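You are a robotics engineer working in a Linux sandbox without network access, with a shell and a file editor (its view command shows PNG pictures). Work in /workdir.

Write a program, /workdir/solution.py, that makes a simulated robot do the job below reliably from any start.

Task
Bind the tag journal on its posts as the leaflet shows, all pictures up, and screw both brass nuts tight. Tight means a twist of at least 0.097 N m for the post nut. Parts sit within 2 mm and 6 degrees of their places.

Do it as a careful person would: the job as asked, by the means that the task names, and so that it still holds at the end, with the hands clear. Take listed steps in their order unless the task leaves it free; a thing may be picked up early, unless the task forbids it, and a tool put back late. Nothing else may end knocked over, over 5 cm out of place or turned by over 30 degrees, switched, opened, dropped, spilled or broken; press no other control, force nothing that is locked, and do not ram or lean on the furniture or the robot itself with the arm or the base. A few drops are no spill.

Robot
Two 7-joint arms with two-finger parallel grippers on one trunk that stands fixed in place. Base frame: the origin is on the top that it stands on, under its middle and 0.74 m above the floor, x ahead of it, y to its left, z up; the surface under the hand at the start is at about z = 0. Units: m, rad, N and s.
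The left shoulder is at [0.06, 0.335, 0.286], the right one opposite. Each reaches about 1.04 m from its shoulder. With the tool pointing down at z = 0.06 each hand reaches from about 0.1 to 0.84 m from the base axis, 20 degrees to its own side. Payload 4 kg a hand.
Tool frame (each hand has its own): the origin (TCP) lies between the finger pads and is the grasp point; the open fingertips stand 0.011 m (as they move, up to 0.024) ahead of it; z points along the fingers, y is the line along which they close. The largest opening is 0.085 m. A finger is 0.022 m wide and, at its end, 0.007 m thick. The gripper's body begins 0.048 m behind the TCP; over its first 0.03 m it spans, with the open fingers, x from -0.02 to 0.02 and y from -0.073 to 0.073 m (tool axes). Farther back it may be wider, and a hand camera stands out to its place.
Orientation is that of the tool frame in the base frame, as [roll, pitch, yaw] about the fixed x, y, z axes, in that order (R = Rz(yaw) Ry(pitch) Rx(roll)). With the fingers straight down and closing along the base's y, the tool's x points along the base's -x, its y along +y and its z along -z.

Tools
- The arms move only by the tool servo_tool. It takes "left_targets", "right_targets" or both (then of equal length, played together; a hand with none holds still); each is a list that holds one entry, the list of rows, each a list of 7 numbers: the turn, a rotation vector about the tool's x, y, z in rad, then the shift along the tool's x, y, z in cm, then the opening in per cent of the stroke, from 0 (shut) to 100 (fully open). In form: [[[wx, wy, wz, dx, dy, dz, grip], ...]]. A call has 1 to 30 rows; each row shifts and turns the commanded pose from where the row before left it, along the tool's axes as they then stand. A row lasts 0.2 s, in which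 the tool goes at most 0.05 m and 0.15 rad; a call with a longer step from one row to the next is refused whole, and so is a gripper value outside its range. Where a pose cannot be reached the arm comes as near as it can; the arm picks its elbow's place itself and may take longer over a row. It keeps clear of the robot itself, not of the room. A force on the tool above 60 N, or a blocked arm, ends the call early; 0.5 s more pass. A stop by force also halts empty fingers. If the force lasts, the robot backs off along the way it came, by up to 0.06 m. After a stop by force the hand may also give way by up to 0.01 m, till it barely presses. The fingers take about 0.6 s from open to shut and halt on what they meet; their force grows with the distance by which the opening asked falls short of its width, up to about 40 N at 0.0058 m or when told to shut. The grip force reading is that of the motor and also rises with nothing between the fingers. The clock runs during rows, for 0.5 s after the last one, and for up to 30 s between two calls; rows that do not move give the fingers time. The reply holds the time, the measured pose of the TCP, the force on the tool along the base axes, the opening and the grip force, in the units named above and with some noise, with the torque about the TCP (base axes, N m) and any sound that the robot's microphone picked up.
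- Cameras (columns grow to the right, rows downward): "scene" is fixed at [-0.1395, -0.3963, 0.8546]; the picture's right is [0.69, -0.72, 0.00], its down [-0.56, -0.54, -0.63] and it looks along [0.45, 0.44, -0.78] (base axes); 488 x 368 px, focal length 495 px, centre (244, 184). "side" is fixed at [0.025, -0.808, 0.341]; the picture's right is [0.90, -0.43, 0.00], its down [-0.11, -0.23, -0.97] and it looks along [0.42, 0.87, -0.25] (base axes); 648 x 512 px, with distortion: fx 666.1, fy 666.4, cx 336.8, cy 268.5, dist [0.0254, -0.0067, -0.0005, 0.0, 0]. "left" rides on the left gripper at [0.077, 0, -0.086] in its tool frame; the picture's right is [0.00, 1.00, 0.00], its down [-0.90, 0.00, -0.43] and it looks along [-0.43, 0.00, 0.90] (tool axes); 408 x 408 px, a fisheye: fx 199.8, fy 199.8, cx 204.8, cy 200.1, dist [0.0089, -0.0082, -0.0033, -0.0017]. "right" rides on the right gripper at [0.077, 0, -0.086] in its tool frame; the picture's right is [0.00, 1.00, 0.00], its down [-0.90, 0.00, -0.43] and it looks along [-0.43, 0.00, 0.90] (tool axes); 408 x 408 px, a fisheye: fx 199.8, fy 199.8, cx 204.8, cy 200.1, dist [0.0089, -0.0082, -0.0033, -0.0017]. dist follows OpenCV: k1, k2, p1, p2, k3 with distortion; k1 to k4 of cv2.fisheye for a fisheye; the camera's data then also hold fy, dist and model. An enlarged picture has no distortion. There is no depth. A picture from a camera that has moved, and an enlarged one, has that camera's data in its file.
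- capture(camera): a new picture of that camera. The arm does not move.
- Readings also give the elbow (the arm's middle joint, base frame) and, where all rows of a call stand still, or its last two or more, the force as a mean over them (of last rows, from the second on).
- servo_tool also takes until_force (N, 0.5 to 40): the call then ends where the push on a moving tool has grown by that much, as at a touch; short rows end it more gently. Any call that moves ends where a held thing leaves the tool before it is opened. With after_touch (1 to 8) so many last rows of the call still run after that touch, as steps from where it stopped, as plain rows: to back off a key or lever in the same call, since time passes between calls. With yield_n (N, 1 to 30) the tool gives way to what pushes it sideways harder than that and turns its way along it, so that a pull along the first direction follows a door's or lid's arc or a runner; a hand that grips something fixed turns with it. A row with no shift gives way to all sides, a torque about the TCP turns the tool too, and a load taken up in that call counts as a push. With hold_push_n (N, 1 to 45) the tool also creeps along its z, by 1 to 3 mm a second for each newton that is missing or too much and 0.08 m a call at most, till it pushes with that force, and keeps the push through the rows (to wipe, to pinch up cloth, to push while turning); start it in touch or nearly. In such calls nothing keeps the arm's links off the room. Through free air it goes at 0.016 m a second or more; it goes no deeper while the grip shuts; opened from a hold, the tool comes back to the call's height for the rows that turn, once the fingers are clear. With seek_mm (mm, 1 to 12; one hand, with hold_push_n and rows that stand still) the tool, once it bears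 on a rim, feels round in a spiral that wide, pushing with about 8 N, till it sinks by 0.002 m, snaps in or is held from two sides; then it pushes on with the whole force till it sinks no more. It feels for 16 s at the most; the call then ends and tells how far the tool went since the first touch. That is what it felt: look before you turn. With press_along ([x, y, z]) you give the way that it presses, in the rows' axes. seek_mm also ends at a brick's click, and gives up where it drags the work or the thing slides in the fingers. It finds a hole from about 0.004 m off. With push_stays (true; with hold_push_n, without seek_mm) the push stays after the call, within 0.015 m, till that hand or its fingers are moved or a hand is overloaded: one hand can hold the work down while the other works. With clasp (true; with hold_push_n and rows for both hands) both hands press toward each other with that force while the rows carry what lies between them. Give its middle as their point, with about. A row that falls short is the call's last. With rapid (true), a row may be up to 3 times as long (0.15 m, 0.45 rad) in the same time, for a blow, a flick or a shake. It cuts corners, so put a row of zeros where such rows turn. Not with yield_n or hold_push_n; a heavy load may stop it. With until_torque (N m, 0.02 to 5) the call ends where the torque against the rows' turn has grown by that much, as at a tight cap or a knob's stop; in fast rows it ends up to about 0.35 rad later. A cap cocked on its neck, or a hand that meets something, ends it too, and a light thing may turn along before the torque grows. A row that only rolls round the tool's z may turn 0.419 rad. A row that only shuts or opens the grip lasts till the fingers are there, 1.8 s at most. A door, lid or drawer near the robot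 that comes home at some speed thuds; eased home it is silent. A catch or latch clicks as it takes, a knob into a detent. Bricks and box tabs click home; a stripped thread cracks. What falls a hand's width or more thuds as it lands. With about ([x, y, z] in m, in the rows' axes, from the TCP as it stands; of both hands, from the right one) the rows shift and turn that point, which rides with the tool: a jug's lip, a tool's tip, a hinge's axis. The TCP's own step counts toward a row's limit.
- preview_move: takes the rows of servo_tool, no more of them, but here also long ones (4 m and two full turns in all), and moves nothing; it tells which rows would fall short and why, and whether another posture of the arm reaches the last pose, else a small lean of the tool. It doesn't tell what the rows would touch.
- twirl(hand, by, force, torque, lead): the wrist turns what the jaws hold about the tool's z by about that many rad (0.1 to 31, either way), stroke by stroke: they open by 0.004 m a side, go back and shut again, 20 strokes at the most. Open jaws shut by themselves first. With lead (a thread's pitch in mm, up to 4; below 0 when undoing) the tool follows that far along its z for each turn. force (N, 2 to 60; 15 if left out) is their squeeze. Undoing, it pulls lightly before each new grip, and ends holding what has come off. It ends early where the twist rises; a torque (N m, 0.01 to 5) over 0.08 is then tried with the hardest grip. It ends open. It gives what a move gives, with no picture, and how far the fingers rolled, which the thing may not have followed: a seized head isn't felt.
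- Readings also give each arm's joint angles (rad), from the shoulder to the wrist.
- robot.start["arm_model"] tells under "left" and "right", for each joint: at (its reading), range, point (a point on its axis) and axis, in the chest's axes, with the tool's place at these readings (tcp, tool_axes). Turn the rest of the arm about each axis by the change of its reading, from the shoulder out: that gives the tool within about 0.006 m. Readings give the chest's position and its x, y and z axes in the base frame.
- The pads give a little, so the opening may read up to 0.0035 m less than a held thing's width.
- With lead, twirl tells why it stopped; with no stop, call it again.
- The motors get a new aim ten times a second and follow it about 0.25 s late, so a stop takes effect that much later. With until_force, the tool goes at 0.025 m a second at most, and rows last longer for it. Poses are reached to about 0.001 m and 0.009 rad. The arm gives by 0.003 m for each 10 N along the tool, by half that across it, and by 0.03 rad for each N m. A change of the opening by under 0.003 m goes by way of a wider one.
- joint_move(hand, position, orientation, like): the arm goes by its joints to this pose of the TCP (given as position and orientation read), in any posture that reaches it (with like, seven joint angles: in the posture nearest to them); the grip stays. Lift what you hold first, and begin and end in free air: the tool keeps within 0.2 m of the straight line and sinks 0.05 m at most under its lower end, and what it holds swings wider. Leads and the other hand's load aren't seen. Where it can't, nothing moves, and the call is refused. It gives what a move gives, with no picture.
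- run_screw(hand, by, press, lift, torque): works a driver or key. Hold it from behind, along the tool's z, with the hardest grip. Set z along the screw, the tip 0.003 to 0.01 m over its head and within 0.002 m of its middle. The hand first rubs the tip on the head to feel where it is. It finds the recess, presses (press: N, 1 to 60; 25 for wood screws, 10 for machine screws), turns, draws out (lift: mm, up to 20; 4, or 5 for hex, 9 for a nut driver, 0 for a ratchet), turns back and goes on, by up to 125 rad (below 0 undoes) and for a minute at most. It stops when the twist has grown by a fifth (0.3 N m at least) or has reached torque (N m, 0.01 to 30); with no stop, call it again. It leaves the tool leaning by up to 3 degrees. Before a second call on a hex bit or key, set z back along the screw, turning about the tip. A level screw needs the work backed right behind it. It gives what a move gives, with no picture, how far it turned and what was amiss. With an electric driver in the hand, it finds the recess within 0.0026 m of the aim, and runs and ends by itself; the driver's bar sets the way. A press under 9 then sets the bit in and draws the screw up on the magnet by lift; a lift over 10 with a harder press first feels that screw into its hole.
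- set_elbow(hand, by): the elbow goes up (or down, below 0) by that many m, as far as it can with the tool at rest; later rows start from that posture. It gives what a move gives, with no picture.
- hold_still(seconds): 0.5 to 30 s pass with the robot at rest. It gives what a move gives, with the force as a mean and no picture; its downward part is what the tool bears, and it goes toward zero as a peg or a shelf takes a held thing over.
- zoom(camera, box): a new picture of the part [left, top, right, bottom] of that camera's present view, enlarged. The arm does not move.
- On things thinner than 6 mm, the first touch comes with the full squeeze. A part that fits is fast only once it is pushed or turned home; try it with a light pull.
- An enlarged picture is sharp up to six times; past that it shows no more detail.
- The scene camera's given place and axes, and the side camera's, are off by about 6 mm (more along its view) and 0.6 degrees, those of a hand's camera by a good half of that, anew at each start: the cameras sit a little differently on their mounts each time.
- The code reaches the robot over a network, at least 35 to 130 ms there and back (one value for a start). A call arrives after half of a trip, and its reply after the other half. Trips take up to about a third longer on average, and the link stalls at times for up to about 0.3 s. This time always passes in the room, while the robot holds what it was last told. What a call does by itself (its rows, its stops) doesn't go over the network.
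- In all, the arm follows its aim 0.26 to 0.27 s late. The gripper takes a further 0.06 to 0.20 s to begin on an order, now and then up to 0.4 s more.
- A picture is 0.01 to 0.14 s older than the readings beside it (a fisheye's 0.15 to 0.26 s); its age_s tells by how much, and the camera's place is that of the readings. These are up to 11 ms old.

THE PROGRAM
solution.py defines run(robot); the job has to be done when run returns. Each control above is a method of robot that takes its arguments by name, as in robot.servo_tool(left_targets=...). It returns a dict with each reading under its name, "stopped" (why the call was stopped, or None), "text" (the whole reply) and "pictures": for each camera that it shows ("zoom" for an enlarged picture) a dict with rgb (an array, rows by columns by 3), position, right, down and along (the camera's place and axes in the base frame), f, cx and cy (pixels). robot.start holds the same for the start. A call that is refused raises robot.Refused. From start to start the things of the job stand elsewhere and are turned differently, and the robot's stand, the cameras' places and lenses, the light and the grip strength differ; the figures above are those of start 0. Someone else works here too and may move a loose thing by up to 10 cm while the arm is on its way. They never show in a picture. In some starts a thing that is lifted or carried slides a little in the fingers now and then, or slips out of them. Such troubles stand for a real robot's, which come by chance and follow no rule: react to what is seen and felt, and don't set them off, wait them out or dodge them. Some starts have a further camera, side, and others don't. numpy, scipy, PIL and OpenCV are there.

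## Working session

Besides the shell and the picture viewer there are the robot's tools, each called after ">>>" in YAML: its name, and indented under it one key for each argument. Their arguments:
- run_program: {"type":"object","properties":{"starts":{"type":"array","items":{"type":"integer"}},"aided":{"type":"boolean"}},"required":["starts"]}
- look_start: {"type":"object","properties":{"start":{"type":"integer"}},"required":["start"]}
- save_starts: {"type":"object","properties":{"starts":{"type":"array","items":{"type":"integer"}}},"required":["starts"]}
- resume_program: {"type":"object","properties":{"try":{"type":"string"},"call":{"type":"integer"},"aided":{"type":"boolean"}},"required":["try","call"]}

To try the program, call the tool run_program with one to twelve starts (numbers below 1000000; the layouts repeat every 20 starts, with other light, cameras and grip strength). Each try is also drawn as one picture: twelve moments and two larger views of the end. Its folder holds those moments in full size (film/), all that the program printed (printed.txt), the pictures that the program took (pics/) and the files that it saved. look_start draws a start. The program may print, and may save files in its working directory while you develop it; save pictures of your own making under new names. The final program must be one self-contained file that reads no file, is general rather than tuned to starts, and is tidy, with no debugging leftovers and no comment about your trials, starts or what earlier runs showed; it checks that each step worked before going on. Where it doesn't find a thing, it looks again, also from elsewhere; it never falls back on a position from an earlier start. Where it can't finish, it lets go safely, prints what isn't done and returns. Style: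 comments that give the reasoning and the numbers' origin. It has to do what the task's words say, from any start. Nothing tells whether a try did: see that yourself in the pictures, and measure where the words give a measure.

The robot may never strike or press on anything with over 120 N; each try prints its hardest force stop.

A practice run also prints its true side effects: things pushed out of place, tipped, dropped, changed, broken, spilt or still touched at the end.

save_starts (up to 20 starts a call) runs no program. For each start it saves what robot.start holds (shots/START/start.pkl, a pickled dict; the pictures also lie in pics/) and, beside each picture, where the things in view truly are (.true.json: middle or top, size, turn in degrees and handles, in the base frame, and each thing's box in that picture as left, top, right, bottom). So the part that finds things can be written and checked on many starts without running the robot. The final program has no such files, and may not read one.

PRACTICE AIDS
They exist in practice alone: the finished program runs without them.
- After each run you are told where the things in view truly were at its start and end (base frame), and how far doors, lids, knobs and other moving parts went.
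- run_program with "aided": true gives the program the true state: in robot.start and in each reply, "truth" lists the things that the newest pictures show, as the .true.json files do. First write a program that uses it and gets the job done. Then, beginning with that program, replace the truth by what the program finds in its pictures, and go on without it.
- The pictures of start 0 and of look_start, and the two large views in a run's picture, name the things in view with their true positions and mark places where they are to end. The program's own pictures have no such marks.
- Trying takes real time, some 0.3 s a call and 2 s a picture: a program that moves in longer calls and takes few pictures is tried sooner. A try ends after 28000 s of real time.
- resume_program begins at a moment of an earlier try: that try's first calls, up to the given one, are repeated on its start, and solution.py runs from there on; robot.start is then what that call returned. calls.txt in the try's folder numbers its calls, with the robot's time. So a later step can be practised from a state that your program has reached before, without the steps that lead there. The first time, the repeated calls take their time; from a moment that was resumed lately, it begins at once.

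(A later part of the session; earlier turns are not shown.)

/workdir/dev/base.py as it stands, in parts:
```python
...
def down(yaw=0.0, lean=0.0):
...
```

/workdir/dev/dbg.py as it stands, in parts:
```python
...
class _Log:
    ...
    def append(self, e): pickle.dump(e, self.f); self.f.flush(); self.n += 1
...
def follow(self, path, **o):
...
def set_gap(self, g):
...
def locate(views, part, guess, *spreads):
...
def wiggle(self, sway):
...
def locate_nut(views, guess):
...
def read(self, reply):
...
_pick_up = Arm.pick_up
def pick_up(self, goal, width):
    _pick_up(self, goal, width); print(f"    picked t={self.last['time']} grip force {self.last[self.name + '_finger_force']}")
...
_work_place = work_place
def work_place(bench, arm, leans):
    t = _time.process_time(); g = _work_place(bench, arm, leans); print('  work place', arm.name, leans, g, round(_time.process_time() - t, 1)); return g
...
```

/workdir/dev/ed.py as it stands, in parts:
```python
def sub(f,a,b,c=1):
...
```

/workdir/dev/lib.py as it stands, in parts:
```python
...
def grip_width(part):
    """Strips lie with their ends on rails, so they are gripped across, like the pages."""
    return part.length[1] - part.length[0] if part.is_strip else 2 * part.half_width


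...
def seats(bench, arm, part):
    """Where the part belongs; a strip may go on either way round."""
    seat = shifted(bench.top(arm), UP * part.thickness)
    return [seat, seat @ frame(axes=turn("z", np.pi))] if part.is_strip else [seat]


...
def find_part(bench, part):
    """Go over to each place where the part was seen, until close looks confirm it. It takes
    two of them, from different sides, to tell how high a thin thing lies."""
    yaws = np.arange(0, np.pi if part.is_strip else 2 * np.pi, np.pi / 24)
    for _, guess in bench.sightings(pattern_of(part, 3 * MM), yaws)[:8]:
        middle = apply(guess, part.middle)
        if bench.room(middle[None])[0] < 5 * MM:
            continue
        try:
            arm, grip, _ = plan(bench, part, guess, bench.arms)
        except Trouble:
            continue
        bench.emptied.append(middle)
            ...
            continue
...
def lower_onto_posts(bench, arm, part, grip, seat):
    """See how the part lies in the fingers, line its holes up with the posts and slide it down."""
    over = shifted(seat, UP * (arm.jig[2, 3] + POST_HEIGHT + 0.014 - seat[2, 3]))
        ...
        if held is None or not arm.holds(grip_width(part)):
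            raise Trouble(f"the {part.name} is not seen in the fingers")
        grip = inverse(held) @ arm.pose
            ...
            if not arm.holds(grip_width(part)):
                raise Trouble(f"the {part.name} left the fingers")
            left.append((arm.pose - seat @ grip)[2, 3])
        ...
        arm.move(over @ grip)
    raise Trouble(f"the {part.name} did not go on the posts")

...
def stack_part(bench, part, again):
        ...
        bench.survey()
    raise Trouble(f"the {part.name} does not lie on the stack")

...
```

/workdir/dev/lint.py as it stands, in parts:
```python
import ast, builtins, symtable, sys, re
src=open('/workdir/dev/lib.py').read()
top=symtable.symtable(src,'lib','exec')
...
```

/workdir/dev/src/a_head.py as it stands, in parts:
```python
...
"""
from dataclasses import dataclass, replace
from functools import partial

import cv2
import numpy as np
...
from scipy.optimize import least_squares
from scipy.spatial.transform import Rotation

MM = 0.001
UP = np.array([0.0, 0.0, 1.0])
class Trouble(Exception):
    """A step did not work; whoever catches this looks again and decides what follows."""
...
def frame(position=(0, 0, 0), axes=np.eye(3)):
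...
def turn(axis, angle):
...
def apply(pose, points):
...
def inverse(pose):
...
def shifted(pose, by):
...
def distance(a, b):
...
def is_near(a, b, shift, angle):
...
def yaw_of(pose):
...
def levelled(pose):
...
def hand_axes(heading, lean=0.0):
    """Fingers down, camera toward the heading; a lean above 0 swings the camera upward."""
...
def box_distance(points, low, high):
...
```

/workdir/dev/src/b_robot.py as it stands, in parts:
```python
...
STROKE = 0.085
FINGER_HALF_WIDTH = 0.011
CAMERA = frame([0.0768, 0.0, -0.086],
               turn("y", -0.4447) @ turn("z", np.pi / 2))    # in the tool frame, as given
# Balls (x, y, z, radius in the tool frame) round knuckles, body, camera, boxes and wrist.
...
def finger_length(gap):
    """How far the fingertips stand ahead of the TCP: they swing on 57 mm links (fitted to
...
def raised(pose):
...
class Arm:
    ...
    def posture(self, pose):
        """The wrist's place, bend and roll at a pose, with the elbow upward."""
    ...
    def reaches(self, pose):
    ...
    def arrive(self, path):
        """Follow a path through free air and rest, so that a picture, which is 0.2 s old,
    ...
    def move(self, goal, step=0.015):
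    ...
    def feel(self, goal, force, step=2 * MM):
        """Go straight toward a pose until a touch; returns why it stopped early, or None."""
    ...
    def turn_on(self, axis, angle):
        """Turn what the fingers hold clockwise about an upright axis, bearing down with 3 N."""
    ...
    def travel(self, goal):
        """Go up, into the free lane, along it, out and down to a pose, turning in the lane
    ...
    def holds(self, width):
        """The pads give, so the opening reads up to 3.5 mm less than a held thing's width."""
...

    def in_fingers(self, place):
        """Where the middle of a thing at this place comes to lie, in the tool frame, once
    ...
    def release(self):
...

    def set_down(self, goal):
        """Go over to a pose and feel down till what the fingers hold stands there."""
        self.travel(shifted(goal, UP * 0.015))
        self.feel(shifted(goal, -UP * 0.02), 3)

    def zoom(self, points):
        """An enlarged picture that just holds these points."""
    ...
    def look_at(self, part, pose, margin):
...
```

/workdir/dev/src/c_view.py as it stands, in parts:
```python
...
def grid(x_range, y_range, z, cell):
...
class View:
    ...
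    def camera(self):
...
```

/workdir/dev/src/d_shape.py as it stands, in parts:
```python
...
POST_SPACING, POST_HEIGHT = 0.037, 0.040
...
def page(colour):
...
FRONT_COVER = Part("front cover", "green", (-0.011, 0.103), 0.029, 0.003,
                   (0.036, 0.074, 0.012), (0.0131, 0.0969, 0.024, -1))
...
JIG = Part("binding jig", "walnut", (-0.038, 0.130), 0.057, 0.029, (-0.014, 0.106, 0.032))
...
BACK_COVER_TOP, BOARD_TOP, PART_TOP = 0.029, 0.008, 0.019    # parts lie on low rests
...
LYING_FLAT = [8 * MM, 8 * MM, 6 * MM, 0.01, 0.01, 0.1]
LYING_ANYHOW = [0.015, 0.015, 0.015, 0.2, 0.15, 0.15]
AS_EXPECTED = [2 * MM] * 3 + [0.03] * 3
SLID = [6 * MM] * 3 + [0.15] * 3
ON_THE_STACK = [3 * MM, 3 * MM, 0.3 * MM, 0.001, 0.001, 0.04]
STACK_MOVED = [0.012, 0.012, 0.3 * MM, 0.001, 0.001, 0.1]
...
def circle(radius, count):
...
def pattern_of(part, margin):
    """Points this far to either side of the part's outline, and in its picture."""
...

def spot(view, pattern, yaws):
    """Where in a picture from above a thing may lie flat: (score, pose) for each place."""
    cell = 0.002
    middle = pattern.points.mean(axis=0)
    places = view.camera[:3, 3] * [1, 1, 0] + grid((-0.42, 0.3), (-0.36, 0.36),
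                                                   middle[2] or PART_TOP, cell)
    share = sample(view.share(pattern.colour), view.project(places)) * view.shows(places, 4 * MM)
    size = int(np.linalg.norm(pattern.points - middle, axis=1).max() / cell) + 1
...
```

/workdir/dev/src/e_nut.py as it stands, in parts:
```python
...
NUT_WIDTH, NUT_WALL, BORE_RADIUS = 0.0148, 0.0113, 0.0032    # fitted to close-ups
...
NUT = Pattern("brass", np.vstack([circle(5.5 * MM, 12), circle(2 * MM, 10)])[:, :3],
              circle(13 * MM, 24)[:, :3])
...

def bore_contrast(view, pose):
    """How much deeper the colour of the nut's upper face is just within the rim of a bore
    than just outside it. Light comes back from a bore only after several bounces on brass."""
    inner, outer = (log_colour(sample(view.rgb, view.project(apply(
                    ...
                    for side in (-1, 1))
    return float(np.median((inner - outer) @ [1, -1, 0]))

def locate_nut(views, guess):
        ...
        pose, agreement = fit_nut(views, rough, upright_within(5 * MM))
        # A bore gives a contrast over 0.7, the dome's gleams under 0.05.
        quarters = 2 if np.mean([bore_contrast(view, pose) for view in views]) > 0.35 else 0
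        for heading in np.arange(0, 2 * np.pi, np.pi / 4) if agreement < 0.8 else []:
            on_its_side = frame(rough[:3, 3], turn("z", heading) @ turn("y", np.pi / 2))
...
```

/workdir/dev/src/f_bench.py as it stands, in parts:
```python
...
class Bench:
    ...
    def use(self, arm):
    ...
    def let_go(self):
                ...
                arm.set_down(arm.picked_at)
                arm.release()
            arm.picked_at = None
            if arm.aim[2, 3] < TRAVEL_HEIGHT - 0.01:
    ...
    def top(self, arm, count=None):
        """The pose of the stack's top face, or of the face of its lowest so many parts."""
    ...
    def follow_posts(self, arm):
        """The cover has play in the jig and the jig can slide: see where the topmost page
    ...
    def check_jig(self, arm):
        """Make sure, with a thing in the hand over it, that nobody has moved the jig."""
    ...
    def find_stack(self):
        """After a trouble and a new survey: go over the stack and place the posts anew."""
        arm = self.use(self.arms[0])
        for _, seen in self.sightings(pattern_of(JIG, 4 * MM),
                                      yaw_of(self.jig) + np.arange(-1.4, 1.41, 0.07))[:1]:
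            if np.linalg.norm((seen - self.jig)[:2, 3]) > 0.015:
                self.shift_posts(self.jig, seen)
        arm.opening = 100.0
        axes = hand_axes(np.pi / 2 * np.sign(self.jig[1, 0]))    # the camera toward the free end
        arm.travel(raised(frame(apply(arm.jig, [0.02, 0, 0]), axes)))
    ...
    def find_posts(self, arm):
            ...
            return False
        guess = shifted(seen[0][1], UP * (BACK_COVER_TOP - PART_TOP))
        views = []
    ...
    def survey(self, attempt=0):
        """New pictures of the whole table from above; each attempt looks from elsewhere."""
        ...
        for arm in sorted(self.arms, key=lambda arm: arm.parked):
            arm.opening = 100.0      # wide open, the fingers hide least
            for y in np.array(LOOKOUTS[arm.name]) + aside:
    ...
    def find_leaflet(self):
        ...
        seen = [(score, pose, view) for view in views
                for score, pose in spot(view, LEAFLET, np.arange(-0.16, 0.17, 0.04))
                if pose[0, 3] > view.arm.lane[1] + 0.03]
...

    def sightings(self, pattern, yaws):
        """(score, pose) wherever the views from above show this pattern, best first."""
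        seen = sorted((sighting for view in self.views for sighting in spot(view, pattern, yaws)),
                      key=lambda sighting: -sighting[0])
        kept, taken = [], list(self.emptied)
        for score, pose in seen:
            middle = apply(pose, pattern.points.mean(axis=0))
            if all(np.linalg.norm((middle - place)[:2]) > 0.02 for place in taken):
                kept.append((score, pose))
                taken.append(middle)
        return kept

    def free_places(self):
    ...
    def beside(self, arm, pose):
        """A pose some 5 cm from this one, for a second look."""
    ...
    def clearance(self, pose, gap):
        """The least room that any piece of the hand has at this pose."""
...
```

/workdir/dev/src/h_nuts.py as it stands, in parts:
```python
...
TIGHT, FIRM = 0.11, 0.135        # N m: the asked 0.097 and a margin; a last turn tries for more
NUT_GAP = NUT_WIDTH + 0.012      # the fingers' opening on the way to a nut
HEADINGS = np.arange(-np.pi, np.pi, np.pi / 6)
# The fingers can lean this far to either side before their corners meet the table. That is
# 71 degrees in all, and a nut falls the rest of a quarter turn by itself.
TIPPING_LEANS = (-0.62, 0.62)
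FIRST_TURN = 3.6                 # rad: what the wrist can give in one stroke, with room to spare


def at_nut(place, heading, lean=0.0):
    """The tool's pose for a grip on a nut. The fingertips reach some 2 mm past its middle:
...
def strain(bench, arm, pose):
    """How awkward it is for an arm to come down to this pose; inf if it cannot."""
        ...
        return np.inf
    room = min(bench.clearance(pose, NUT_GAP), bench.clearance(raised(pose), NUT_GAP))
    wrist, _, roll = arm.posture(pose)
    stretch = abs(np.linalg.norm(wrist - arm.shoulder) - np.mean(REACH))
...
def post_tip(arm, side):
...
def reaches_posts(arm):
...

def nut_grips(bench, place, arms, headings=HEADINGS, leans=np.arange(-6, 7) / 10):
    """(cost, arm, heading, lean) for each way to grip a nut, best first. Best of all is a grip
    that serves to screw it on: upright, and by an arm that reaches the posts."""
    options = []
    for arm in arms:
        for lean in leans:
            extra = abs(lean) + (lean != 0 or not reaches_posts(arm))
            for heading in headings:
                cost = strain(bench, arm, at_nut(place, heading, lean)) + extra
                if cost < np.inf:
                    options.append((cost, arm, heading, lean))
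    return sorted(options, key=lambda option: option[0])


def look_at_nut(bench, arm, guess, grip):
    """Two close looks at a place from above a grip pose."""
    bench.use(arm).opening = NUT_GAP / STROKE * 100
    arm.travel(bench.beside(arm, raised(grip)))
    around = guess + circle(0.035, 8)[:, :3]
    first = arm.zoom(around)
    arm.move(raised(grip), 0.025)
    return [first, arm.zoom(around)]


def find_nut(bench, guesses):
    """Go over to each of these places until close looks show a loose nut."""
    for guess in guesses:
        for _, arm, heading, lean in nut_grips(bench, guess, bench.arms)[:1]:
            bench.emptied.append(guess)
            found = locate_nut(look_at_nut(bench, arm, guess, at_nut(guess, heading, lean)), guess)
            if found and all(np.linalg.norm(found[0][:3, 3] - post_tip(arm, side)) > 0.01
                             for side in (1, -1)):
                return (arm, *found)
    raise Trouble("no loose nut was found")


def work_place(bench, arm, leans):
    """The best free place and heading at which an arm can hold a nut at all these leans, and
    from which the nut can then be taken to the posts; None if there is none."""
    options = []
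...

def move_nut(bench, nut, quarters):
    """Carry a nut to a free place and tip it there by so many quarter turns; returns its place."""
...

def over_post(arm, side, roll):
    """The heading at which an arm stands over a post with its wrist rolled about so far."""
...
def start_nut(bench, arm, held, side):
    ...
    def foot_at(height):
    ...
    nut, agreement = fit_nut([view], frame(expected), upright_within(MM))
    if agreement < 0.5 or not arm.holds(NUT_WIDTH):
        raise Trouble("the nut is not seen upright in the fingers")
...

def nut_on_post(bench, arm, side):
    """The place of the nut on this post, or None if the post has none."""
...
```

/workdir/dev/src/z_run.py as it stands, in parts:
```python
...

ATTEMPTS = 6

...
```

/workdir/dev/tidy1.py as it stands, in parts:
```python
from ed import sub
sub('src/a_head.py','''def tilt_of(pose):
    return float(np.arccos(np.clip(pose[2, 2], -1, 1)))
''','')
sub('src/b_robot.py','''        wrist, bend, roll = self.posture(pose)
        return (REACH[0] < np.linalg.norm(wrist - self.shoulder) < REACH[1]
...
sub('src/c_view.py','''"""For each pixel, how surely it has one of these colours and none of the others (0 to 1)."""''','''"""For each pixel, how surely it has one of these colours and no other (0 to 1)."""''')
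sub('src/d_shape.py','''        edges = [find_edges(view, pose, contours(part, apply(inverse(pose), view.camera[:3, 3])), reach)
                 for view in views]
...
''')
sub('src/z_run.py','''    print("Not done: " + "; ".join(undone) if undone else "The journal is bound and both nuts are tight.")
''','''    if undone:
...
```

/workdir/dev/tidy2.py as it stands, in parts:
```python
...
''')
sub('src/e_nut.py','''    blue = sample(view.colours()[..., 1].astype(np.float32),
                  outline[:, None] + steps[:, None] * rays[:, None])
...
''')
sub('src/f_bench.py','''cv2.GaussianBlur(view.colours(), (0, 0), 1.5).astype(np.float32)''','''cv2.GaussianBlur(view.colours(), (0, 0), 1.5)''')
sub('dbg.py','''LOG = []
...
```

```bash
cd /workdir/dev; cp -r src src_bak_032; cat > e33.py <<'EOF'
from ed import sub
import re
sub('src/a_head.py','from dataclasses import dataclass, replace\n','from collections import namedtuple\nfrom dataclasses import dataclass, replace\n')
# ---- robot
sub('src/b_robot.py','''FINGER_HALF_WIDTH = 0.011
''','''FINGER_HALF_WIDTH = 0.011
SLACK = 0.012                # on their way to a thing the fingers stand this much wider than it
''')
s=open('src/b_robot.py').read()
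a=s.index('    def pick_up(self'); b=s.index('    def in_fingers')
s=s[:a]+'''    def open_for(self, width):
        """The fingers go to this opening during the next move."""
        self.opening = min((width + SLACK) / STROKE * 100, 100.0)

    def come_down(self, goal, beyond):
        """Go over a pose and feel down to it and this shift beyond, slowly for the last 12 mm.
        Tells whether something was touched."""
        near = shifted(goal, UP * 0.012)
        self.travel(raised(goal))
        if self.feel(near, 5, 5 * MM):
            return True
        self.move(near)
        return bool(self.feel(shifted(goal, beyond), 3))

    def pick_up(self, ways, width, spare):
        """Grip a thing of this width in the first of these ways in which the fingertips get
        down to within spare of their goal, and return that way."""
        self.open_for(width)
        growth = finger_length(width) - finger_length(width + SLACK)    # they lengthen as they shut
        blocked = []
        for way in ways:
            tips = apply(way.pose, [[0, s * (width + SLACK) / 2, finger_length(width)]
                                    for s in (1, -1)])
            if any(cdist(tips, others).min(axis=1).max() < 5 * MM for others in blocked):
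                continue
            goal, ahead = way.pose, way.pose[:3, 2] * growth
            if self.come_down(goal, ahead):
                goal = shifted(self.aim, -ahead)     # shutting, they are to brush what they met
            if (goal - way.pose)[2, 3] < spare:
                self.follow([goal] * 2)
                self.grip(width)
                return way
            blocked.append(tips)
            self.move(raised(self.aim))
        raise Trouble("there is no room for the fingers")

    def grip(self, width):
        self.picked_at = None
        self.set_gap(0)
        if not self.holds(width):
            self.set_gap(max(width, self.gap) + SLACK)
            raise Trouble("the fingers missed")
        self.picked_at = self.aim.copy()

'''+s[b:]
a=s.index('    def set_down(self'); b=s.index('    def zoom(self')
s=s[:a]+'''    def set_down(self, goal):
        """Go over to a pose and feel down till what the fingers hold stands there."""
        self.come_down(goal, -UP * 0.02)

'''+s[b:]
open('src/b_robot.py','w').write(s)
sub('src/a_head.py','from scipy.spatial.transform import Rotation\n','from scipy.spatial.distance import cdist\nfrom scipy.spatial.transform import Rotation\n')
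# ---- spot
sub('src/d_shape.py','''def spot(view, pattern, yaws):
    """Where in a picture from above a thing may lie flat: (score, pose) for each place."""
    cell = 0.002
    middle = pattern.points.mean(axis=0)
    places = view.camera[:3, 3] * [1, 1, 0] + grid((-0.42, 0.3), (-0.36, 0.36),
                                                   middle[2] or PART_TOP, cell)
''','''def spot(view, pattern, yaws, height):
    """Where in a picture from above a thing may lie level at about this height: (score, pose)
    for each place."""
    cell = 0.002
    middle = pattern.points.mean(axis=0)
    places = view.camera[:3, 3] * [1, 1, 0] + grid((-0.42, 0.3), (-0.36, 0.36),
                                                   height + middle[2], cell)
''')
sub('src/f_bench.py','np.arange(-0.16, 0.17, 0.04))','np.arange(-0.16, 0.17, 0.04), 0.0)')
sub('src/f_bench.py','''    def sightings(self, pattern, yaws):
        """(score, pose) wherever the views from above show this pattern, best first."""
        seen = sorted((sighting for view in self.views for sighting in spot(view, pattern, yaws)),
                      key=lambda sighting: -sighting[0])
        kept, taken = [], list(self.emptied)
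        for score, pose in seen:
            middle = apply(pose, pattern.points.mean(axis=0))
            if all(np.linalg.norm((middle - place)[:2]) > 0.02 for place in taken):
                kept.append((score, pose))
                taken.append(middle)
        return kept
''','''    def sightings(self, pattern, yaws, height=PART_TOP):
        """The poses at which the views from above show this pattern, best first."""
        seen = [sighting for view in self.views for sighting in spot(view, pattern, yaws, height)]
        kept, taken = [], [place for place in self.emptied if abs(place[2] - height) < 5 * MM]
        for _, pose in sorted(seen, key=lambda sighting: -sighting[0]):
            middle = apply(pose, pattern.points.mean(axis=0))
            if all(np.linalg.norm(middle - place) > 0.02 for place in taken):
                kept.append(pose)
                taken.append(middle)
        return kept

    def whereabouts(self, pattern, yaws):
        """Poses at which to look for a loose thing: on the table and its boards, then on the
        jig and on the stack, where it may have fallen. Each place is given once."""
        def beyond(part, place):
            corners = part.corners(0)[[1, -2]] + [-UP, UP]
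            return box_distance(apply(inverse(self.jig), place), *corners)

        for base, height in ((None, PART_TOP), (JIG, BACK_COVER_TOP + 5 * MM),
                             (FRONT_COVER, self.top(self.arms[0])[2, 3] + 0.01)):
            left = 6
            for pose in self.sightings(pattern, yaws, height):
                place = apply(pose, pattern.points.mean(axis=0))
                there = beyond(base, place) < 0.015 if base else beyond(JIG, place) > 0
                if left and there and self.room(place[None])[0] > 0:
                    self.emptied.append(place)
                    left -= 1
                    yield pose
''')
sub('src/f_bench.py','''        for _, seen in self.sightings(pattern_of(JIG, 4 * MM),
                                      yaw_of(self.jig) + np.arange(-1.4, 1.41, 0.07))[:1]:
''','''        for seen in self.sightings(pattern_of(JIG, 4 * MM),
                                   yaw_of(self.jig) + np.arange(-1.4, 1.41, 0.07))[:1]:
''')
sub('src/f_bench.py','shifted(seen[0][1], UP','shifted(seen[0], UP')
sub('src/f_bench.py','''        arm.opening = 100.0
        axes''','''        arm.open_for(STROKE)
        axes''')
sub('src/f_bench.py','''            arm.opening = 100.0      # wide''','''            arm.open_for(STROKE)     # wide''')
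# ---- nut vision
sub('src/e_nut.py','''    """How much deeper the colour of the nut's upper face is just within the rim of a bore
    than just outside it. Light comes back from a bore only after several bounces on brass."""''','''    """How much darker and deeper in colour the nut's upper face is just within the rim of a
    bore than just outside it. A bore gives over 0.75, the dome's gleams under 0.2."""''')
sub('src/e_nut.py','(inner - outer) @ [1, -1, 0]','(inner - outer) @ [1, -1, -1]')
sub('src/e_nut.py','''def bore_contrast(view, pose):''','''def shows_bore(view, pose):''')
sub('src/e_nut.py','''    """How much darker and deeper in colour the nut's upper face is just within the rim of a
    bore than just outside it. A bore gives over 0.75, the dome's gleams under 0.2."""''','''    """Whether the nut's upper face is darker and deeper in colour just within the rim of a
    bore than just outside it. A bore gives over 0.75 here, the dome's gleams under 0.2."""''')
sub('src/e_nut.py','''    return float(np.median((inner - outer) @ [1, -1, -1]))''','''    return np.median((inner - outer) @ [1, -1, -1]) > 0.45''')
sub('src/e_nut.py','''        # A bore gives a contrast over 0.7, the dome's gleams under 0.05.
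        quarters = 2 if np.mean([bore_contrast(view, pose) for view in views]) > 0.35 else 0
''','''        quarters = 2 if any(shows_bore(view, pose) for view in views) else 0
''')
EOF
python3 e33.py
cat > src/g_stack.py <<'EOF'
# ------------------------------------------------------------------------------ stacking

TIP_BELOW = 2.5 * MM     # the fingertips reach this far under a part, so the pads cover its edge
PartWay = namedtuple("PartWay", "cost arm pose grip goal")    # pose: the tool's, as it grips


def grip_width(part):
    """Strips lie with their ends on rails, so they are gripped across, like the pages."""
    return part.length[1] - part.length[0] if part.is_strip else 2 * part.half_width


def grips(part, farthest):
    """Ways to hold a part, at most this far from its holes: (cost, the tool's pose in the
    part's frame). Next to the holes is best: there a push from the posts cannot lever it round."""
    if part.is_strip:
        places, headings = [(0, 0), (0, 0.012), (0, -0.012)], (np.pi / 2, -np.pi / 2)
    else:
        places, headings = [(x, 0) for x in (0.005, 0.025, 0.055, 0.09) if x < farthest], (0, np.pi)
    for place, heading, lean in product(places, headings, np.arange(-4, 5) / 10):
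        axes = hand_axes(heading, lean)
        tip = np.r_[place, FINGER_HALF_WIDTH * abs(np.sin(lean)) - part.thickness - TIP_BELOW]
        # With the camera over a page's free end, the fingers hide least of the page.
        yield (abs(lean) + 0.05 * (heading == np.pi) + 50 * np.hypot(*place),
               frame(tip - axes[:, 2] * finger_length(grip_width(part)), axes))


def seats(bench, arm, part):
    """Where the part belongs; a strip may go on either way round."""
    seat = shifted(bench.top(arm), UP * part.thickness)
    return [seat, seat @ frame(axes=turn("z", np.pi))] if part.is_strip else [seat]


def ways(bench, part, pose, arms, stop=None):
    """The ways of taking a part from a pose to the posts, or else to a stop; best first."""
    found = []
    for cost, grip in grips(part, 0.03 if stop is None else np.inf):
        room = bench.clearance(pose @ grip, grip_width(part) + SLACK)
        for arm in arms if room > -5 * MM else []:
            for goal in seats(bench, arm, part) if stop is None else [stop]:
                ends = [pose @ grip, goal @ grip]
                if all(arm.reaches(end) and arm.reaches(raised(end)) for end in ends):
                    rolls = sum(abs(arm.posture(end)[2]) for end in ends)
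                    span = max(np.linalg.norm(end[:3, 3] - arm.shoulder) for end in ends)
                    total = cost + 0.02 * rolls + 0.3 * span + 40 * max(0.01 - room, 0)
                    found.append(PartWay(total, arm, ends[0], grip, goal))
    return sorted(found, key=lambda way: way.cost)


def plans(bench, part, pose, arms):
    """All ways of taking a part from this pose. Where no one grip serves both there and at
    the posts, the goal is an empty rest from which one does."""
    yield from ways(bench, part, pose, arms)
    for other, rest in bench.rests:
        if other.length == part.length and ways(bench, part, rest, bench.arms):
            yield from ways(bench, part, pose, arms, rest)


def find_part(bench, part):
    """Go over to each place where the part was seen, until close looks confirm it. It takes
    two of them, from different sides, to tell how high a thin thing lies."""
    yaws = np.arange(0, np.pi if part.is_strip else 2 * np.pi, np.pi / 24)
    for guess in bench.whereabouts(pattern_of(part, 3 * MM), yaws):
        way = next(plans(bench, part, guess, bench.arms), None)
        if way is None:
            continue
        arm = bench.use(way.arm)
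        arm.open_for(grip_width(part))
        arm.travel(bench.beside(arm, raised(way.pose)))
        first = arm.look_at(part, guess, 0.03)
        pose = locate([first], part, guess, LYING_FLAT, LYING_ANYHOW)
        if pose is None:
            continue
        arm.move(raised(levelled(pose) @ way.grip), 0.025)
        pose = locate([first, arm.look_at(part, pose, 0.008)], part, pose, AS_EXPECTED, SLID)
        if pose is not None:
            return arm, pose
    raise Trouble(f"the {part.name} was not found within reach")


def lower_onto_posts(bench, arm, part, grip, seat):
    """See how the part lies in the fingers, line its holes up with the posts and slide it down."""
    over = shifted(seat, UP * (arm.jig[2, 3] + POST_HEIGHT + 0.014 - seat[2, 3]))
    arm.travel(over @ grip)
    bench.check_jig(arm)
    for _ in range(2):
        held = arm.pose @ inverse(grip)
        held = locate([arm.look_at(part, held, 0.012)], part, held, AS_EXPECTED, SLID)
        if held is None or not arm.holds(grip_width(part)):
            raise Trouble(f"the {part.name} is not seen in the fingers")
        grip = inverse(held) @ arm.pose
        arm.move(over @ grip)
        # The fingertips may meet the stack first; from there the part slides down by itself.
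        tips = [[x, 0, finger_length(arm.gap)] for x in (-FINGER_HALF_WIDTH, FINGER_HALF_WIDTH)]
        under = max(-apply(grip, tips)[:, 2].min() - part.thickness, 0)
        # A hole can catch on a post's tip, or on the shoulder where its thread ends. Swaying
        # pushes the post to one side of the hole, and on the way back passes through the middle.
        left = []                # how much of the way was left at each stop
        while len(left) < 6 or left[-1] < left[-6] - 3 * MM:
            if left:
                sway = min(1.55 + len(left) / 4, 3) * MM
                arm.wiggle(seat[:3, :3] @ turn("z", 1.2 * (len(left) - 1)) @ [sway, 0, 0])
            arm.feel(shifted(arm.aim, UP * ((seat @ grip - arm.aim)[2, 3] - MM)), 3)
            if not arm.holds(grip_width(part)):
                raise Trouble(f"the {part.name} left the fingers")
            left.append((arm.pose - seat @ grip)[2, 3])
            if left[-1] < under + 2.5 * MM:
                return
        arm.move(over @ grip)
    raise Trouble(f"the {part.name} did not go on the posts")


def lies_on_stack(bench, arm, part):
    """See whether the part lies in its place, and if so count it to the stack. Lying flat
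    with a post outside its hole, it would be at least 9 mm or 0.25 rad off."""
    seat = seats(bench, arm, part)[0]
    marker = part if part.is_strip else replace(part, hidden=0.012)
    pose = locate([arm.look_at(marker, seat, 0.012)], marker, seat, ON_THE_STACK, STACK_MOVED)
    if pose is None or not is_near(pose, seat, 7 * MM, 0.15):
        return False
    bench.stack.append(part)
    return True


def stack_part(bench, part, again):
    if again:
        arm = bench.find_stack()
        done = lies_on_stack(bench, arm, part)
        bench.follow_posts(arm)
        if done:
            return
    for _ in range(2):
        arm, pose = find_part(bench, part)
        # On a flat surface the fingertips stop TIP_BELOW short, and heights are seen to 2 mm.
        way = arm.pick_up(plans(bench, part, pose, [arm]), grip_width(part), TIP_BELOW + 3 * MM)
        if not again:
            bench.rests.append((part, pose))
        if distance(way.goal, bench.top(arm)) < 0.01:
            lower_onto_posts(bench, arm, part, way.grip, way.goal)
            arm.release()
            if lies_on_stack(bench, arm, part):
                bench.follow_posts(arm)
                return
            break
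        arm.set_down(way.goal @ way.grip)
        arm.release()
        bench.survey()
    raise Trouble(f"the {part.name} does not lie on the stack")


EOF
python3 - <<'EOF'
import sys; sys.path.insert(0,'/workdir/dev')
from ed import sub
sub('src/a_head.py','from functools import partial\n','from functools import partial\nfrom itertools import product\n')
s=open('/workdir/dev/src/h_nuts.py').read()
a=s.index('def nut_grips'); b=s.index('def work_place')
s=s[:a]+'''def nut_grips(bench, place, arms, headings=HEADINGS, leans=np.arange(-6, 7) / 10):
    """The ways to grip a nut, best first. Best of all is a grip that serves to screw it on:
    upright, and by an arm that reaches the posts. A nut that lies against something takes a
    grip off the middle of the fingers, since they are wider than it."""
    found = []
    for arm in arms:
        away = not reaches_posts(arm)
        for heading, lean, aside in product(headings, leans, (0, 6 * MM, -6 * MM)):
            pose = at_nut(place + turn("z", heading) @ [aside, 0, 0], heading, lean)
            cost = strain(bench, arm, pose) + abs(lean) + (lean != 0 or away) + 80 * abs(aside)
            if cost < np.inf:
                found.append(NutWay(cost, arm, pose, heading, lean))
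    return sorted(found, key=lambda way: way.cost)


def look_at_nut(bench, arm, guess, grip):
    """Two close looks at a place from above a grip pose."""
    bench.use(arm).open_for(NUT_WIDTH)
    arm.travel(bench.beside(arm, raised(grip)))
    around = guess + circle(0.035, 8)[:, :3]
    first = arm.zoom(around)
    arm.move(raised(grip), 0.025)
    return [first, arm.zoom(around)]


def find_nut(bench, guesses):
    """Go over to each of these places until close looks show a nut that is not on a post."""
    def is_loose(place):
        return all(np.linalg.norm(place - post_tip(bench.arms[0], side)) > 0.01 for side in (1, -1))

    for guess in filter(is_loose, guesses):
        for way in nut_grips(bench, guess, bench.arms)[:1]:
            found = locate_nut(look_at_nut(bench, way.arm, guess, way.pose), guess)
            if found and is_loose(found[0][:3, 3]):
                return (way.arm, *found)
    raise Trouble("no loose nut was found within reach")


'''+s[b:]
a=s.index('def move_nut'); b=s.index('def over_post')
s=s[:a]+'''def tip_nut(arm, place, heading, lean, leans):
    """Grip the nut that stands between the fingers at one lean and set it down at the other,
    so that it makes a quarter turn; returns its new place."""
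    # Opened just a little, the fingers keep the nut from rolling off as they swing round it.
    arm.set_gap(NUT_WIDTH + 5 * MM)
    arm.arrive([at_nut(place + UP * 4 * MM, heading, swing)
                for swing in np.linspace(lean, leans[0], 26)])
    # Feeling for the table gives the deepest grip, and the nut's height with it.
    arm.feel(shifted(arm.aim, -UP * 0.012), 2)
    place = place + UP * ((arm.aim - at_nut(place, heading, leans[0]))[2, 3] + MM)
    arm.move(at_nut(place, heading, leans[0]))
    arm.grip(NUT_WIDTH)
    held = arm.in_fingers(place)
    arm.move(shifted(arm.aim, UP * 0.02))
    arm.move(at_nut(place + UP * 0.02, heading, leans[1]))
    arm.feel(at_nut(place - UP * 5 * MM, heading, leans[1]), 2)
    # Falling the rest of the way about its edge takes its middle 2.5 mm farther.
    fall = turn("z", heading) @ [2.5 * MM * np.sign(leans[0]), 0, 0]
    return np.r_[(apply(arm.pose, held) + fall)[:2], place[2]]


def move_nut(bench, nut, quarters):
    """Carry a nut to a free place and tip it there by so many quarter turns; returns its place."""
    # A nut on its side tips along with the hand only if it is gripped across its axis. A grip
    # by its ends just gets it out of a tight spot.
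    dome = np.arctan2(nut[1, 2], nut[0, 2])
    headings = [(dome, dome + np.pi), (dome + np.pi / 2, dome - np.pi / 2)]
    leans = np.array([-TIPPING_LEAN, TIPPING_LEAN] if quarters else [])
    for arm in sorted(bench.arms, key=lambda arm: arm.parked):
        options = [way for some in (headings if quarters == 1 else [HEADINGS])
                   for way in nut_grips(bench, nut[:3, 3], [arm], some)]
        goal = options and work_place(bench, arm, (0, options[0].lean, *leans))
        if goal:
            break
    else:
        raise Trouble("a nut lies out of reach")
    way = bench.use(arm).pick_up(options, NUT_WIDTH, NUT_SPARE)
    if quarters == 1:
        facing = round(np.cos(way.heading - dome))
        quarters, leans = abs(facing), leans * facing
    (place, heading), lean, held = goal, way.lean, arm.in_fingers(nut[:3, 3])
    axes = hand_axes(heading, lean)
    arm.set_down(frame(place + UP * BOARD_TOP - axes @ held, axes))
    place = apply(arm.pose, held)
    for _ in range(quarters):
        place, lean = tip_nut(arm, place, heading, lean, leans), leans[1]
    arm.release()
    arm.move(raised(at_nut(place, heading)))
    return place


def fetch_nut(bench):
    """Pick up a nut with its dome up; returns the arm and the nut's place in its tool frame."""
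    guesses = (pose[:3, 3] for pose in bench.whereabouts(NUT, [0.0]))
    for _ in range(5):
        arm, nut, quarters = find_nut(bench, guesses)
        options = nut_grips(bench, nut[:3, 3], [arm], leans=[0])
        if quarters == 0 and options and reaches_posts(arm):
            arm.pick_up(options, NUT_WIDTH, NUT_SPARE)
            return arm, arm.in_fingers(nut[:3, 3])
        guesses = [move_nut(bench, nut, quarters)]
    raise Trouble("a nut could not be stood upright")


'''+s[b:]
a=s.index('    if agreement < 0.5 or not arm.holds'); b=s.index('def nut_on_post')
s=s[:a]+'''    if agreement < 0.5 or shows_bore(view, nut) or not arm.holds(NUT_WIDTH):
        raise Trouble("the nut is not seen upright in the fingers")
    held = arm.in_fingers(nut[:3, 3])
    arm.move(foot_at(0.005))
    try:
        # The bore takes in the post's tip by 1 to 2 mm before the thread meets it.
        for attempt in range(4):
            if attempt:
                arm.wiggle(turn("z", 1.2 * (attempt - 1)) @ [(1.25 + attempt / 4) * MM, 0, 0])
            arm.feel(shifted(arm.aim, UP * (foot_at(-0.004) - arm.aim)[2, 3]), 2, MM)
            if not arm.holds(NUT_WIDTH):
                raise Trouble("the nut left the fingers")
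            if (arm.pose - foot_at(0))[2, 3] < -0.7 * MM:
                break
        arm.turn_on(apply(arm.pose, held), FIRST_TURN)
    finally:
        # Once it has touched, the thread may hold the nut: lifting it would lift the book.
        arm.set_gap(NUT_WIDTH)
        arm.release()


'''+s[b:]
s=s.replace('''NUT_GAP = NUT_WIDTH + 0.012      # the fingers' opening on the way to a nut
''','''NUT_SPARE = 1.5 * MM             # fingertips that stop any higher do not get past a nut's middle
''').replace('''TIPPING_LEANS = (-0.62, 0.62)
''','''TIPPING_LEAN = 0.62
''').replace('''with room to spare
''','''with room to spare
NutWay = namedtuple("NutWay", "cost arm pose heading lean")
''').replace('''    room = min(bench.clearance(pose, NUT_GAP), bench.clearance(raised(pose), NUT_GAP))
''','''    room = min(bench.clearance(end, NUT_WIDTH + SLACK) for end in (pose, raised(pose)))
''').replace('''        arm.set_gap(NUT_WIDTH)
        arm.release()
''','''        arm.release()
''')
open('/workdir/dev/src/h_nuts.py','w').write(s)
sub('src/z_run.py','ATTEMPTS = 6','ATTEMPTS = 8')
EOF
python3 build.py dbg.py; python3 lint.py; awk 'length>100 {print FILENAME":"FNR}' src/*.py; cat t_nuts.py
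```

```text
unused local in_lane in travel
unused local xs in sides
unused local ys in sides
unused local reach in calibrate
unused local pose in errors
undefined self in top
undefined arm in top
undefined count in top
unused local shafts in find_posts
unused local end in find_posts
unused run
unused def __post_init__
unused def run
def run(robot):
    bench = Bench(robot)
    def put(side, again):
        start_nut(bench, *fetch_nut(bench), side)
        arm = min(bench.arms, key=lambda a: a.parked)
        print('  on post', nut_on_post(bench, arm, side), post_tip(arm, side))
    def lying(again):
        arm, nut, q = find_nut(bench, [np.array(TRUE[0])])
        place = move_nut(bench, nut, 1 if q == 2 else 0) if 0 else None
    try:
        print(work_through(robot, bench, [('ready', bench.get_ready), ('n1', partial(put, 1)), ('n2', partial(put, -1))]))
    finally: dump(robot)
ATTEMPTS = 3
# test only: the yellow page is not there in the real job
_sightings = Bench.sightings
def sightings(self, pattern, yaws):
    seen = _sightings(self, pattern, yaws)
    if pattern is NUT:
        y = _sightings(self, pattern_of(STEPS[2], 3 * MM), np.arange(0, 2 * np.pi, np.pi / 24))[0][1]
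        seen = [s for s in seen if np.linalg.norm((s[1][:3, 3] - apply(y, STEPS[2].middle))[:2]) > .075]
    return seen
Bench.sightings = sightings
# test only: on odd runs stop after one quarter turn, to see a nut on its side
_move_nut = move_nut
ONCE = [1]
def move_nut(bench, nut, quarters):
    if quarters == 2 and ONCE and int(bench.arms[0].white[2] * 1e4) % 2:
        ONCE.pop(); quarters = 1; print('TEST: one quarter only')
        nut = frame(nut[:3, 3], turn('z', bench.test_heading) @ turn('y', np.pi / 2))
    return _move_nut(bench, nut, quarters)
Bench.test_heading = 0.0
```

```bash
cd /workdir/dev; ls; wc -l src/*.py; cat dbg.py; cat build.py
```

```text
P_015.0.pkl
P_015.0_1.0_1.0.pkl
P_015.0_4.0_0.pkl
P_015.0_4.0_1.pkl
P_a10.0.pkl
P_a10.0_5.0_0.pkl
P_a10.0_5.0_1.pkl
P_a5.0.pkl
P_d15.0.pkl
P_d15.0_1.0_1.0.pkl
P_d15.0_2.2_0.0.pkl
P_d15.0_2.2_1.0.pkl
P_d15.0_4.0_0.pkl
P_d15.0_4.0_1.pkl
P_d15.0_6.0_0.pkl
P_d15.0_6.0_1.pkl
P_newp.pkl
P_news.pkl
a.txt
allfits.pkl
b.txt
base.py
build.py
cam.py
col.py
colrows.pkl
dbg.py
e1.py
e2.py
e3.py
e33.py
e4.py
ed.py
edge0.py
inhand.pkl
lib.py
lib_old.py
lint.py
load.py
m1.png
m1.py
m2.png
m2.py
m3.py
mont.py
n1.py
n10.py
n2.py
n3.py
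n4.py
n5.py
n6.py
n7.py
n8.py
n9.py
nuttruth.py
o1.py
o10.py
o11.py
o12.py
o13.py
o14.py
o15.py
o16.py
o17.py
o18.py
o19.py
o2.py
o3.py
o4.py
o5.py
o6.py
o7.py
o8.py
o9.py
off.py
restore.py
src
src_bak_030
src_bak_031
src_bak_032
t_arm.py
t_dbg.py
t_jig.py
t_nutpics.py
t_nuts.py
t_screw.py
t_stack.py
t_survey.py
t_tw.py
tidy1.py
tidy2.py
v.py
v1.png
v2.png
v_030_start0.png
v_030_start31.png
w1.py
w10.py
w11.py
w12.py
w13.py
w14.py
w15.py
w16.py
w17.py
w18.py
w2.py
w3.py
w4.py
w5.py
w6.py
w7.py
w8.py
w9.py
  106 src/a_head.py
  281 src/b_robot.py
  119 src/c_view.py
  303 src/d_shape.py
   82 src/e_nut.py
  220 src/f_bench.py
  149 src/g_stack.py
  245 src/h_nuts.py
   42 src/z_run.py
 1547 total
import pickle, time as _time
class _Log:
    n = 0
    f = open('log.pkl', 'wb')
    def append(self, e): pickle.dump(e, self.f); self.f.flush(); self.n += 1
    def __len__(self): return self.n
LOG = _Log()
import builtins as _b
_dbg = open('debug.txt', 'w')
def print(*a):
    _b.print(*a, file=_dbg, flush=True)
    if not str(a[0]).startswith((' ', 'survey', 'calib', '--')): _b.print(str(' '.join(map(str, a)))[:160])
def r1(v, k=1e3): return np.round(np.asarray(v) * k, 1).tolist()
def pstr(p): return f"{r1(p[:3, 3])} rpy {r1(Rotation.from_matrix(p[:3, :3]).as_euler('xyz'), 57.3)}"
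_follow = Arm.follow
def follow(self, path, **o):
    r = _follow(self, path, **o)
    if o or r or abs(self.force).max() > 2 or distance(self.pose, self.aim) > .002: print(f'    {self.name} {list(o.items())[:2]} stop={r and r.replace("stopped in row ", "").replace("the force on the tool changed by as much as was asked", "TOUCH").split("; the commanded")[0]} at {r1(self.pose[:3, 3])} aim-err {r1((self.pose - self.aim)[:3, 3])} goal {r1(path[-1][:3, 3])} F {self.force} gap {self.gap}')
    return r
Arm.follow = follow
_set_gap = Arm.set_gap
def set_gap(self, g):
    _set_gap(self, g); print(f'    gap asked {g:.4f} got {self.gap} F {self.force} at {r1(self.pose[:3, 3])} aim-err {r1((self.pose - self.aim)[:3, 3])}')
Arm.set_gap = set_gap
def entry(kind, v, **k):
    LOG.append(dict(kind=kind, arm=v.arm.name, gap=v.gap, lens=v.lens, mount=v.arm.mount.copy(), white=v.arm.white, **k))
_fit_edges = fit_edges
PAIR = []
def fit_edges(views, part, rough, guess, spread, reach):
    out = _fit_edges(views, part, rough, guess, spread, reach); PAIR.append(out)
    if len(PAIR) < 2: return out
    pose, q = max(PAIR, key=lambda f: f[1]); PAIR.clear()
    d = inverse(guess) @ pose
    print(f'  fit#{len(LOG)}+{len(views)} {views[0].arm.name} {part.name[:6]} q={q:.2f} {pstr(pose)} | d {pstr(d)}')
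    for v in views: entry('locate', v, part=part.name, guess=guess, spread=spread, pose=pose, q=q)
    return out
_locate = locate
def locate(views, part, guess, *spreads):
    PAIR.clear(); n = len(LOG); pose = _locate(views, part, guess, *spreads)
    if n == len(LOG):
        print(f'  fit#{len(LOG)} {part.name} NO COLOUR at {pstr(guess)}')
        for v in views: entry('locate', v, part=part.name, guess=guess, spread=spreads[-1], pose=guess, q=0)
    return pose
_wiggle = Arm.wiggle
def wiggle(self, sway):
    _wiggle(self, sway); print(f'    wiggle {r1(sway)} -> {r1(self.pose[:3, 3])} F {self.force}')
Arm.wiggle = wiggle
_calibrate = calibrate
def calibrate(arm, views, guess):
    q = _calibrate(arm, views, guess); print('calibrate', arm.name, len(views), round(q, 2), r1(arm.mount), pstr(arm.jig))
    for v in views: entry('calib', v, guess=guess, pose=arm.jig)
    return q
_survey = Bench.survey
def survey(self, *a):
    _survey(self, *a); print('survey', a, 'leaflet', None if self.leaflet is None else pstr(self.leaflet))
    for v in self.views: LOG.append(dict(kind='tile', arm=v.arm.name, gap=v.gap, lens=v.lens, mount=v.arm.mount.copy(), white=v.arm.white))
Bench.survey = survey
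_fit_nut = fit_nut
def fit_nut(views, guess, spread):
    pose, q = _fit_nut(views, guess, spread)
    if spread[0] < .004:
        print(f'  {"heldnut" if len(views) == 1 else "postnut"}#{len(LOG)} q={q:.2f} {r1(pose[:3, 3])} d {r1((pose - guess)[:3, 3])}')
        for v in views: entry('nut', v, pose=pose, guess=guess[:3, 3], q=q)
    QS.append(round(float(q), 2)); return pose, q
QS = []
_locate_nut = locate_nut
def locate_nut(views, guess):
    QS.clear(); f = _locate_nut(views, guess)
    print(f'  nut#{len(LOG)} {views[0].arm.name} guess {r1(guess)} ->', f and (r1(f[0][:3, 3]), int(f[1]), r1(f[0][:3, 2], 1)), QS, f and [round(bore_contrast(v, f[0]), 2) for v in views])
    for v in views: entry('nut', v, pose=f[0] if f else frame(guess), guess=guess, q=0)
    return f
_twirl = Arm.twirl
def twirl(self, by, torque, pitch):
    t = _twirl(self, by, torque, pitch); print(f'    twirl {by} {torque} -> {t} {r1(self.pose[:3, 3])}', self.last['text'].split('1.0]]')[-1].replace('\n', '|')[-150:]); return t
Arm.twirl = twirl
_read = Arm.read
def read(self, reply):
    self.last = reply
    extra = [l for l in reply.get('text', '').split('\n') if 'sound' in l or 'heard' in l or 'microphone' in l]
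    if extra: print('    SOUND', extra, reply.get('time'))
    return _read(self, reply)
Arm.read = read
_pick_up = Arm.pick_up
def pick_up(self, goal, width):
    _pick_up(self, goal, width); print(f"    picked t={self.last['time']} grip force {self.last[self.name + '_finger_force']}")
Arm.pick_up = pick_up
_match_colour = match_colour
def match_colour(views, pattern, guess, spread, blur=MM):
    pose, score = _match_colour(views, pattern, guess, spread, blur)
    if pattern.colour == 'walnut':
        print(f'  jig#{len(LOG)} score {score:.2f} d {pstr(inverse(guess) @ pose)}')
        if score < .4 or distance(pose, guess) > .005: entry('jig', views[0], pose=pose, guess=guess)
    return pose, score
_stack_part = stack_part
def stack_part(bench, part, again):
    print('--', part.name, again, bench.arms[0].last['time']); _stack_part(bench, part, again)
_work_place = work_place
def work_place(bench, arm, leans):
    t = _time.process_time(); g = _work_place(bench, arm, leans); print('  work place', arm.name, leans, g, round(_time.process_time() - t, 1)); return g
_run = run
def run(robot):
    import resource
    pickle.dump(robot.start, LOG.f)
    try: _run(robot)
    finally: print('  peak MB', resource.getrusage(resource.RUSAGE_SELF).ru_maxrss // 1024, 'cpu', round(_time.process_time()))
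import sys,glob
parts=sorted(glob.glob('/workdir/dev/src/[a-z]_*.py'))
src=''.join(open(f).read() for f in parts)
open('/workdir/dev/lib.py','w').write(src)
tail=''.join('\n\n'+open(f).read() for f in sys.argv[1:])
open('/workdir/solution.py','w').write(src+tail)
```

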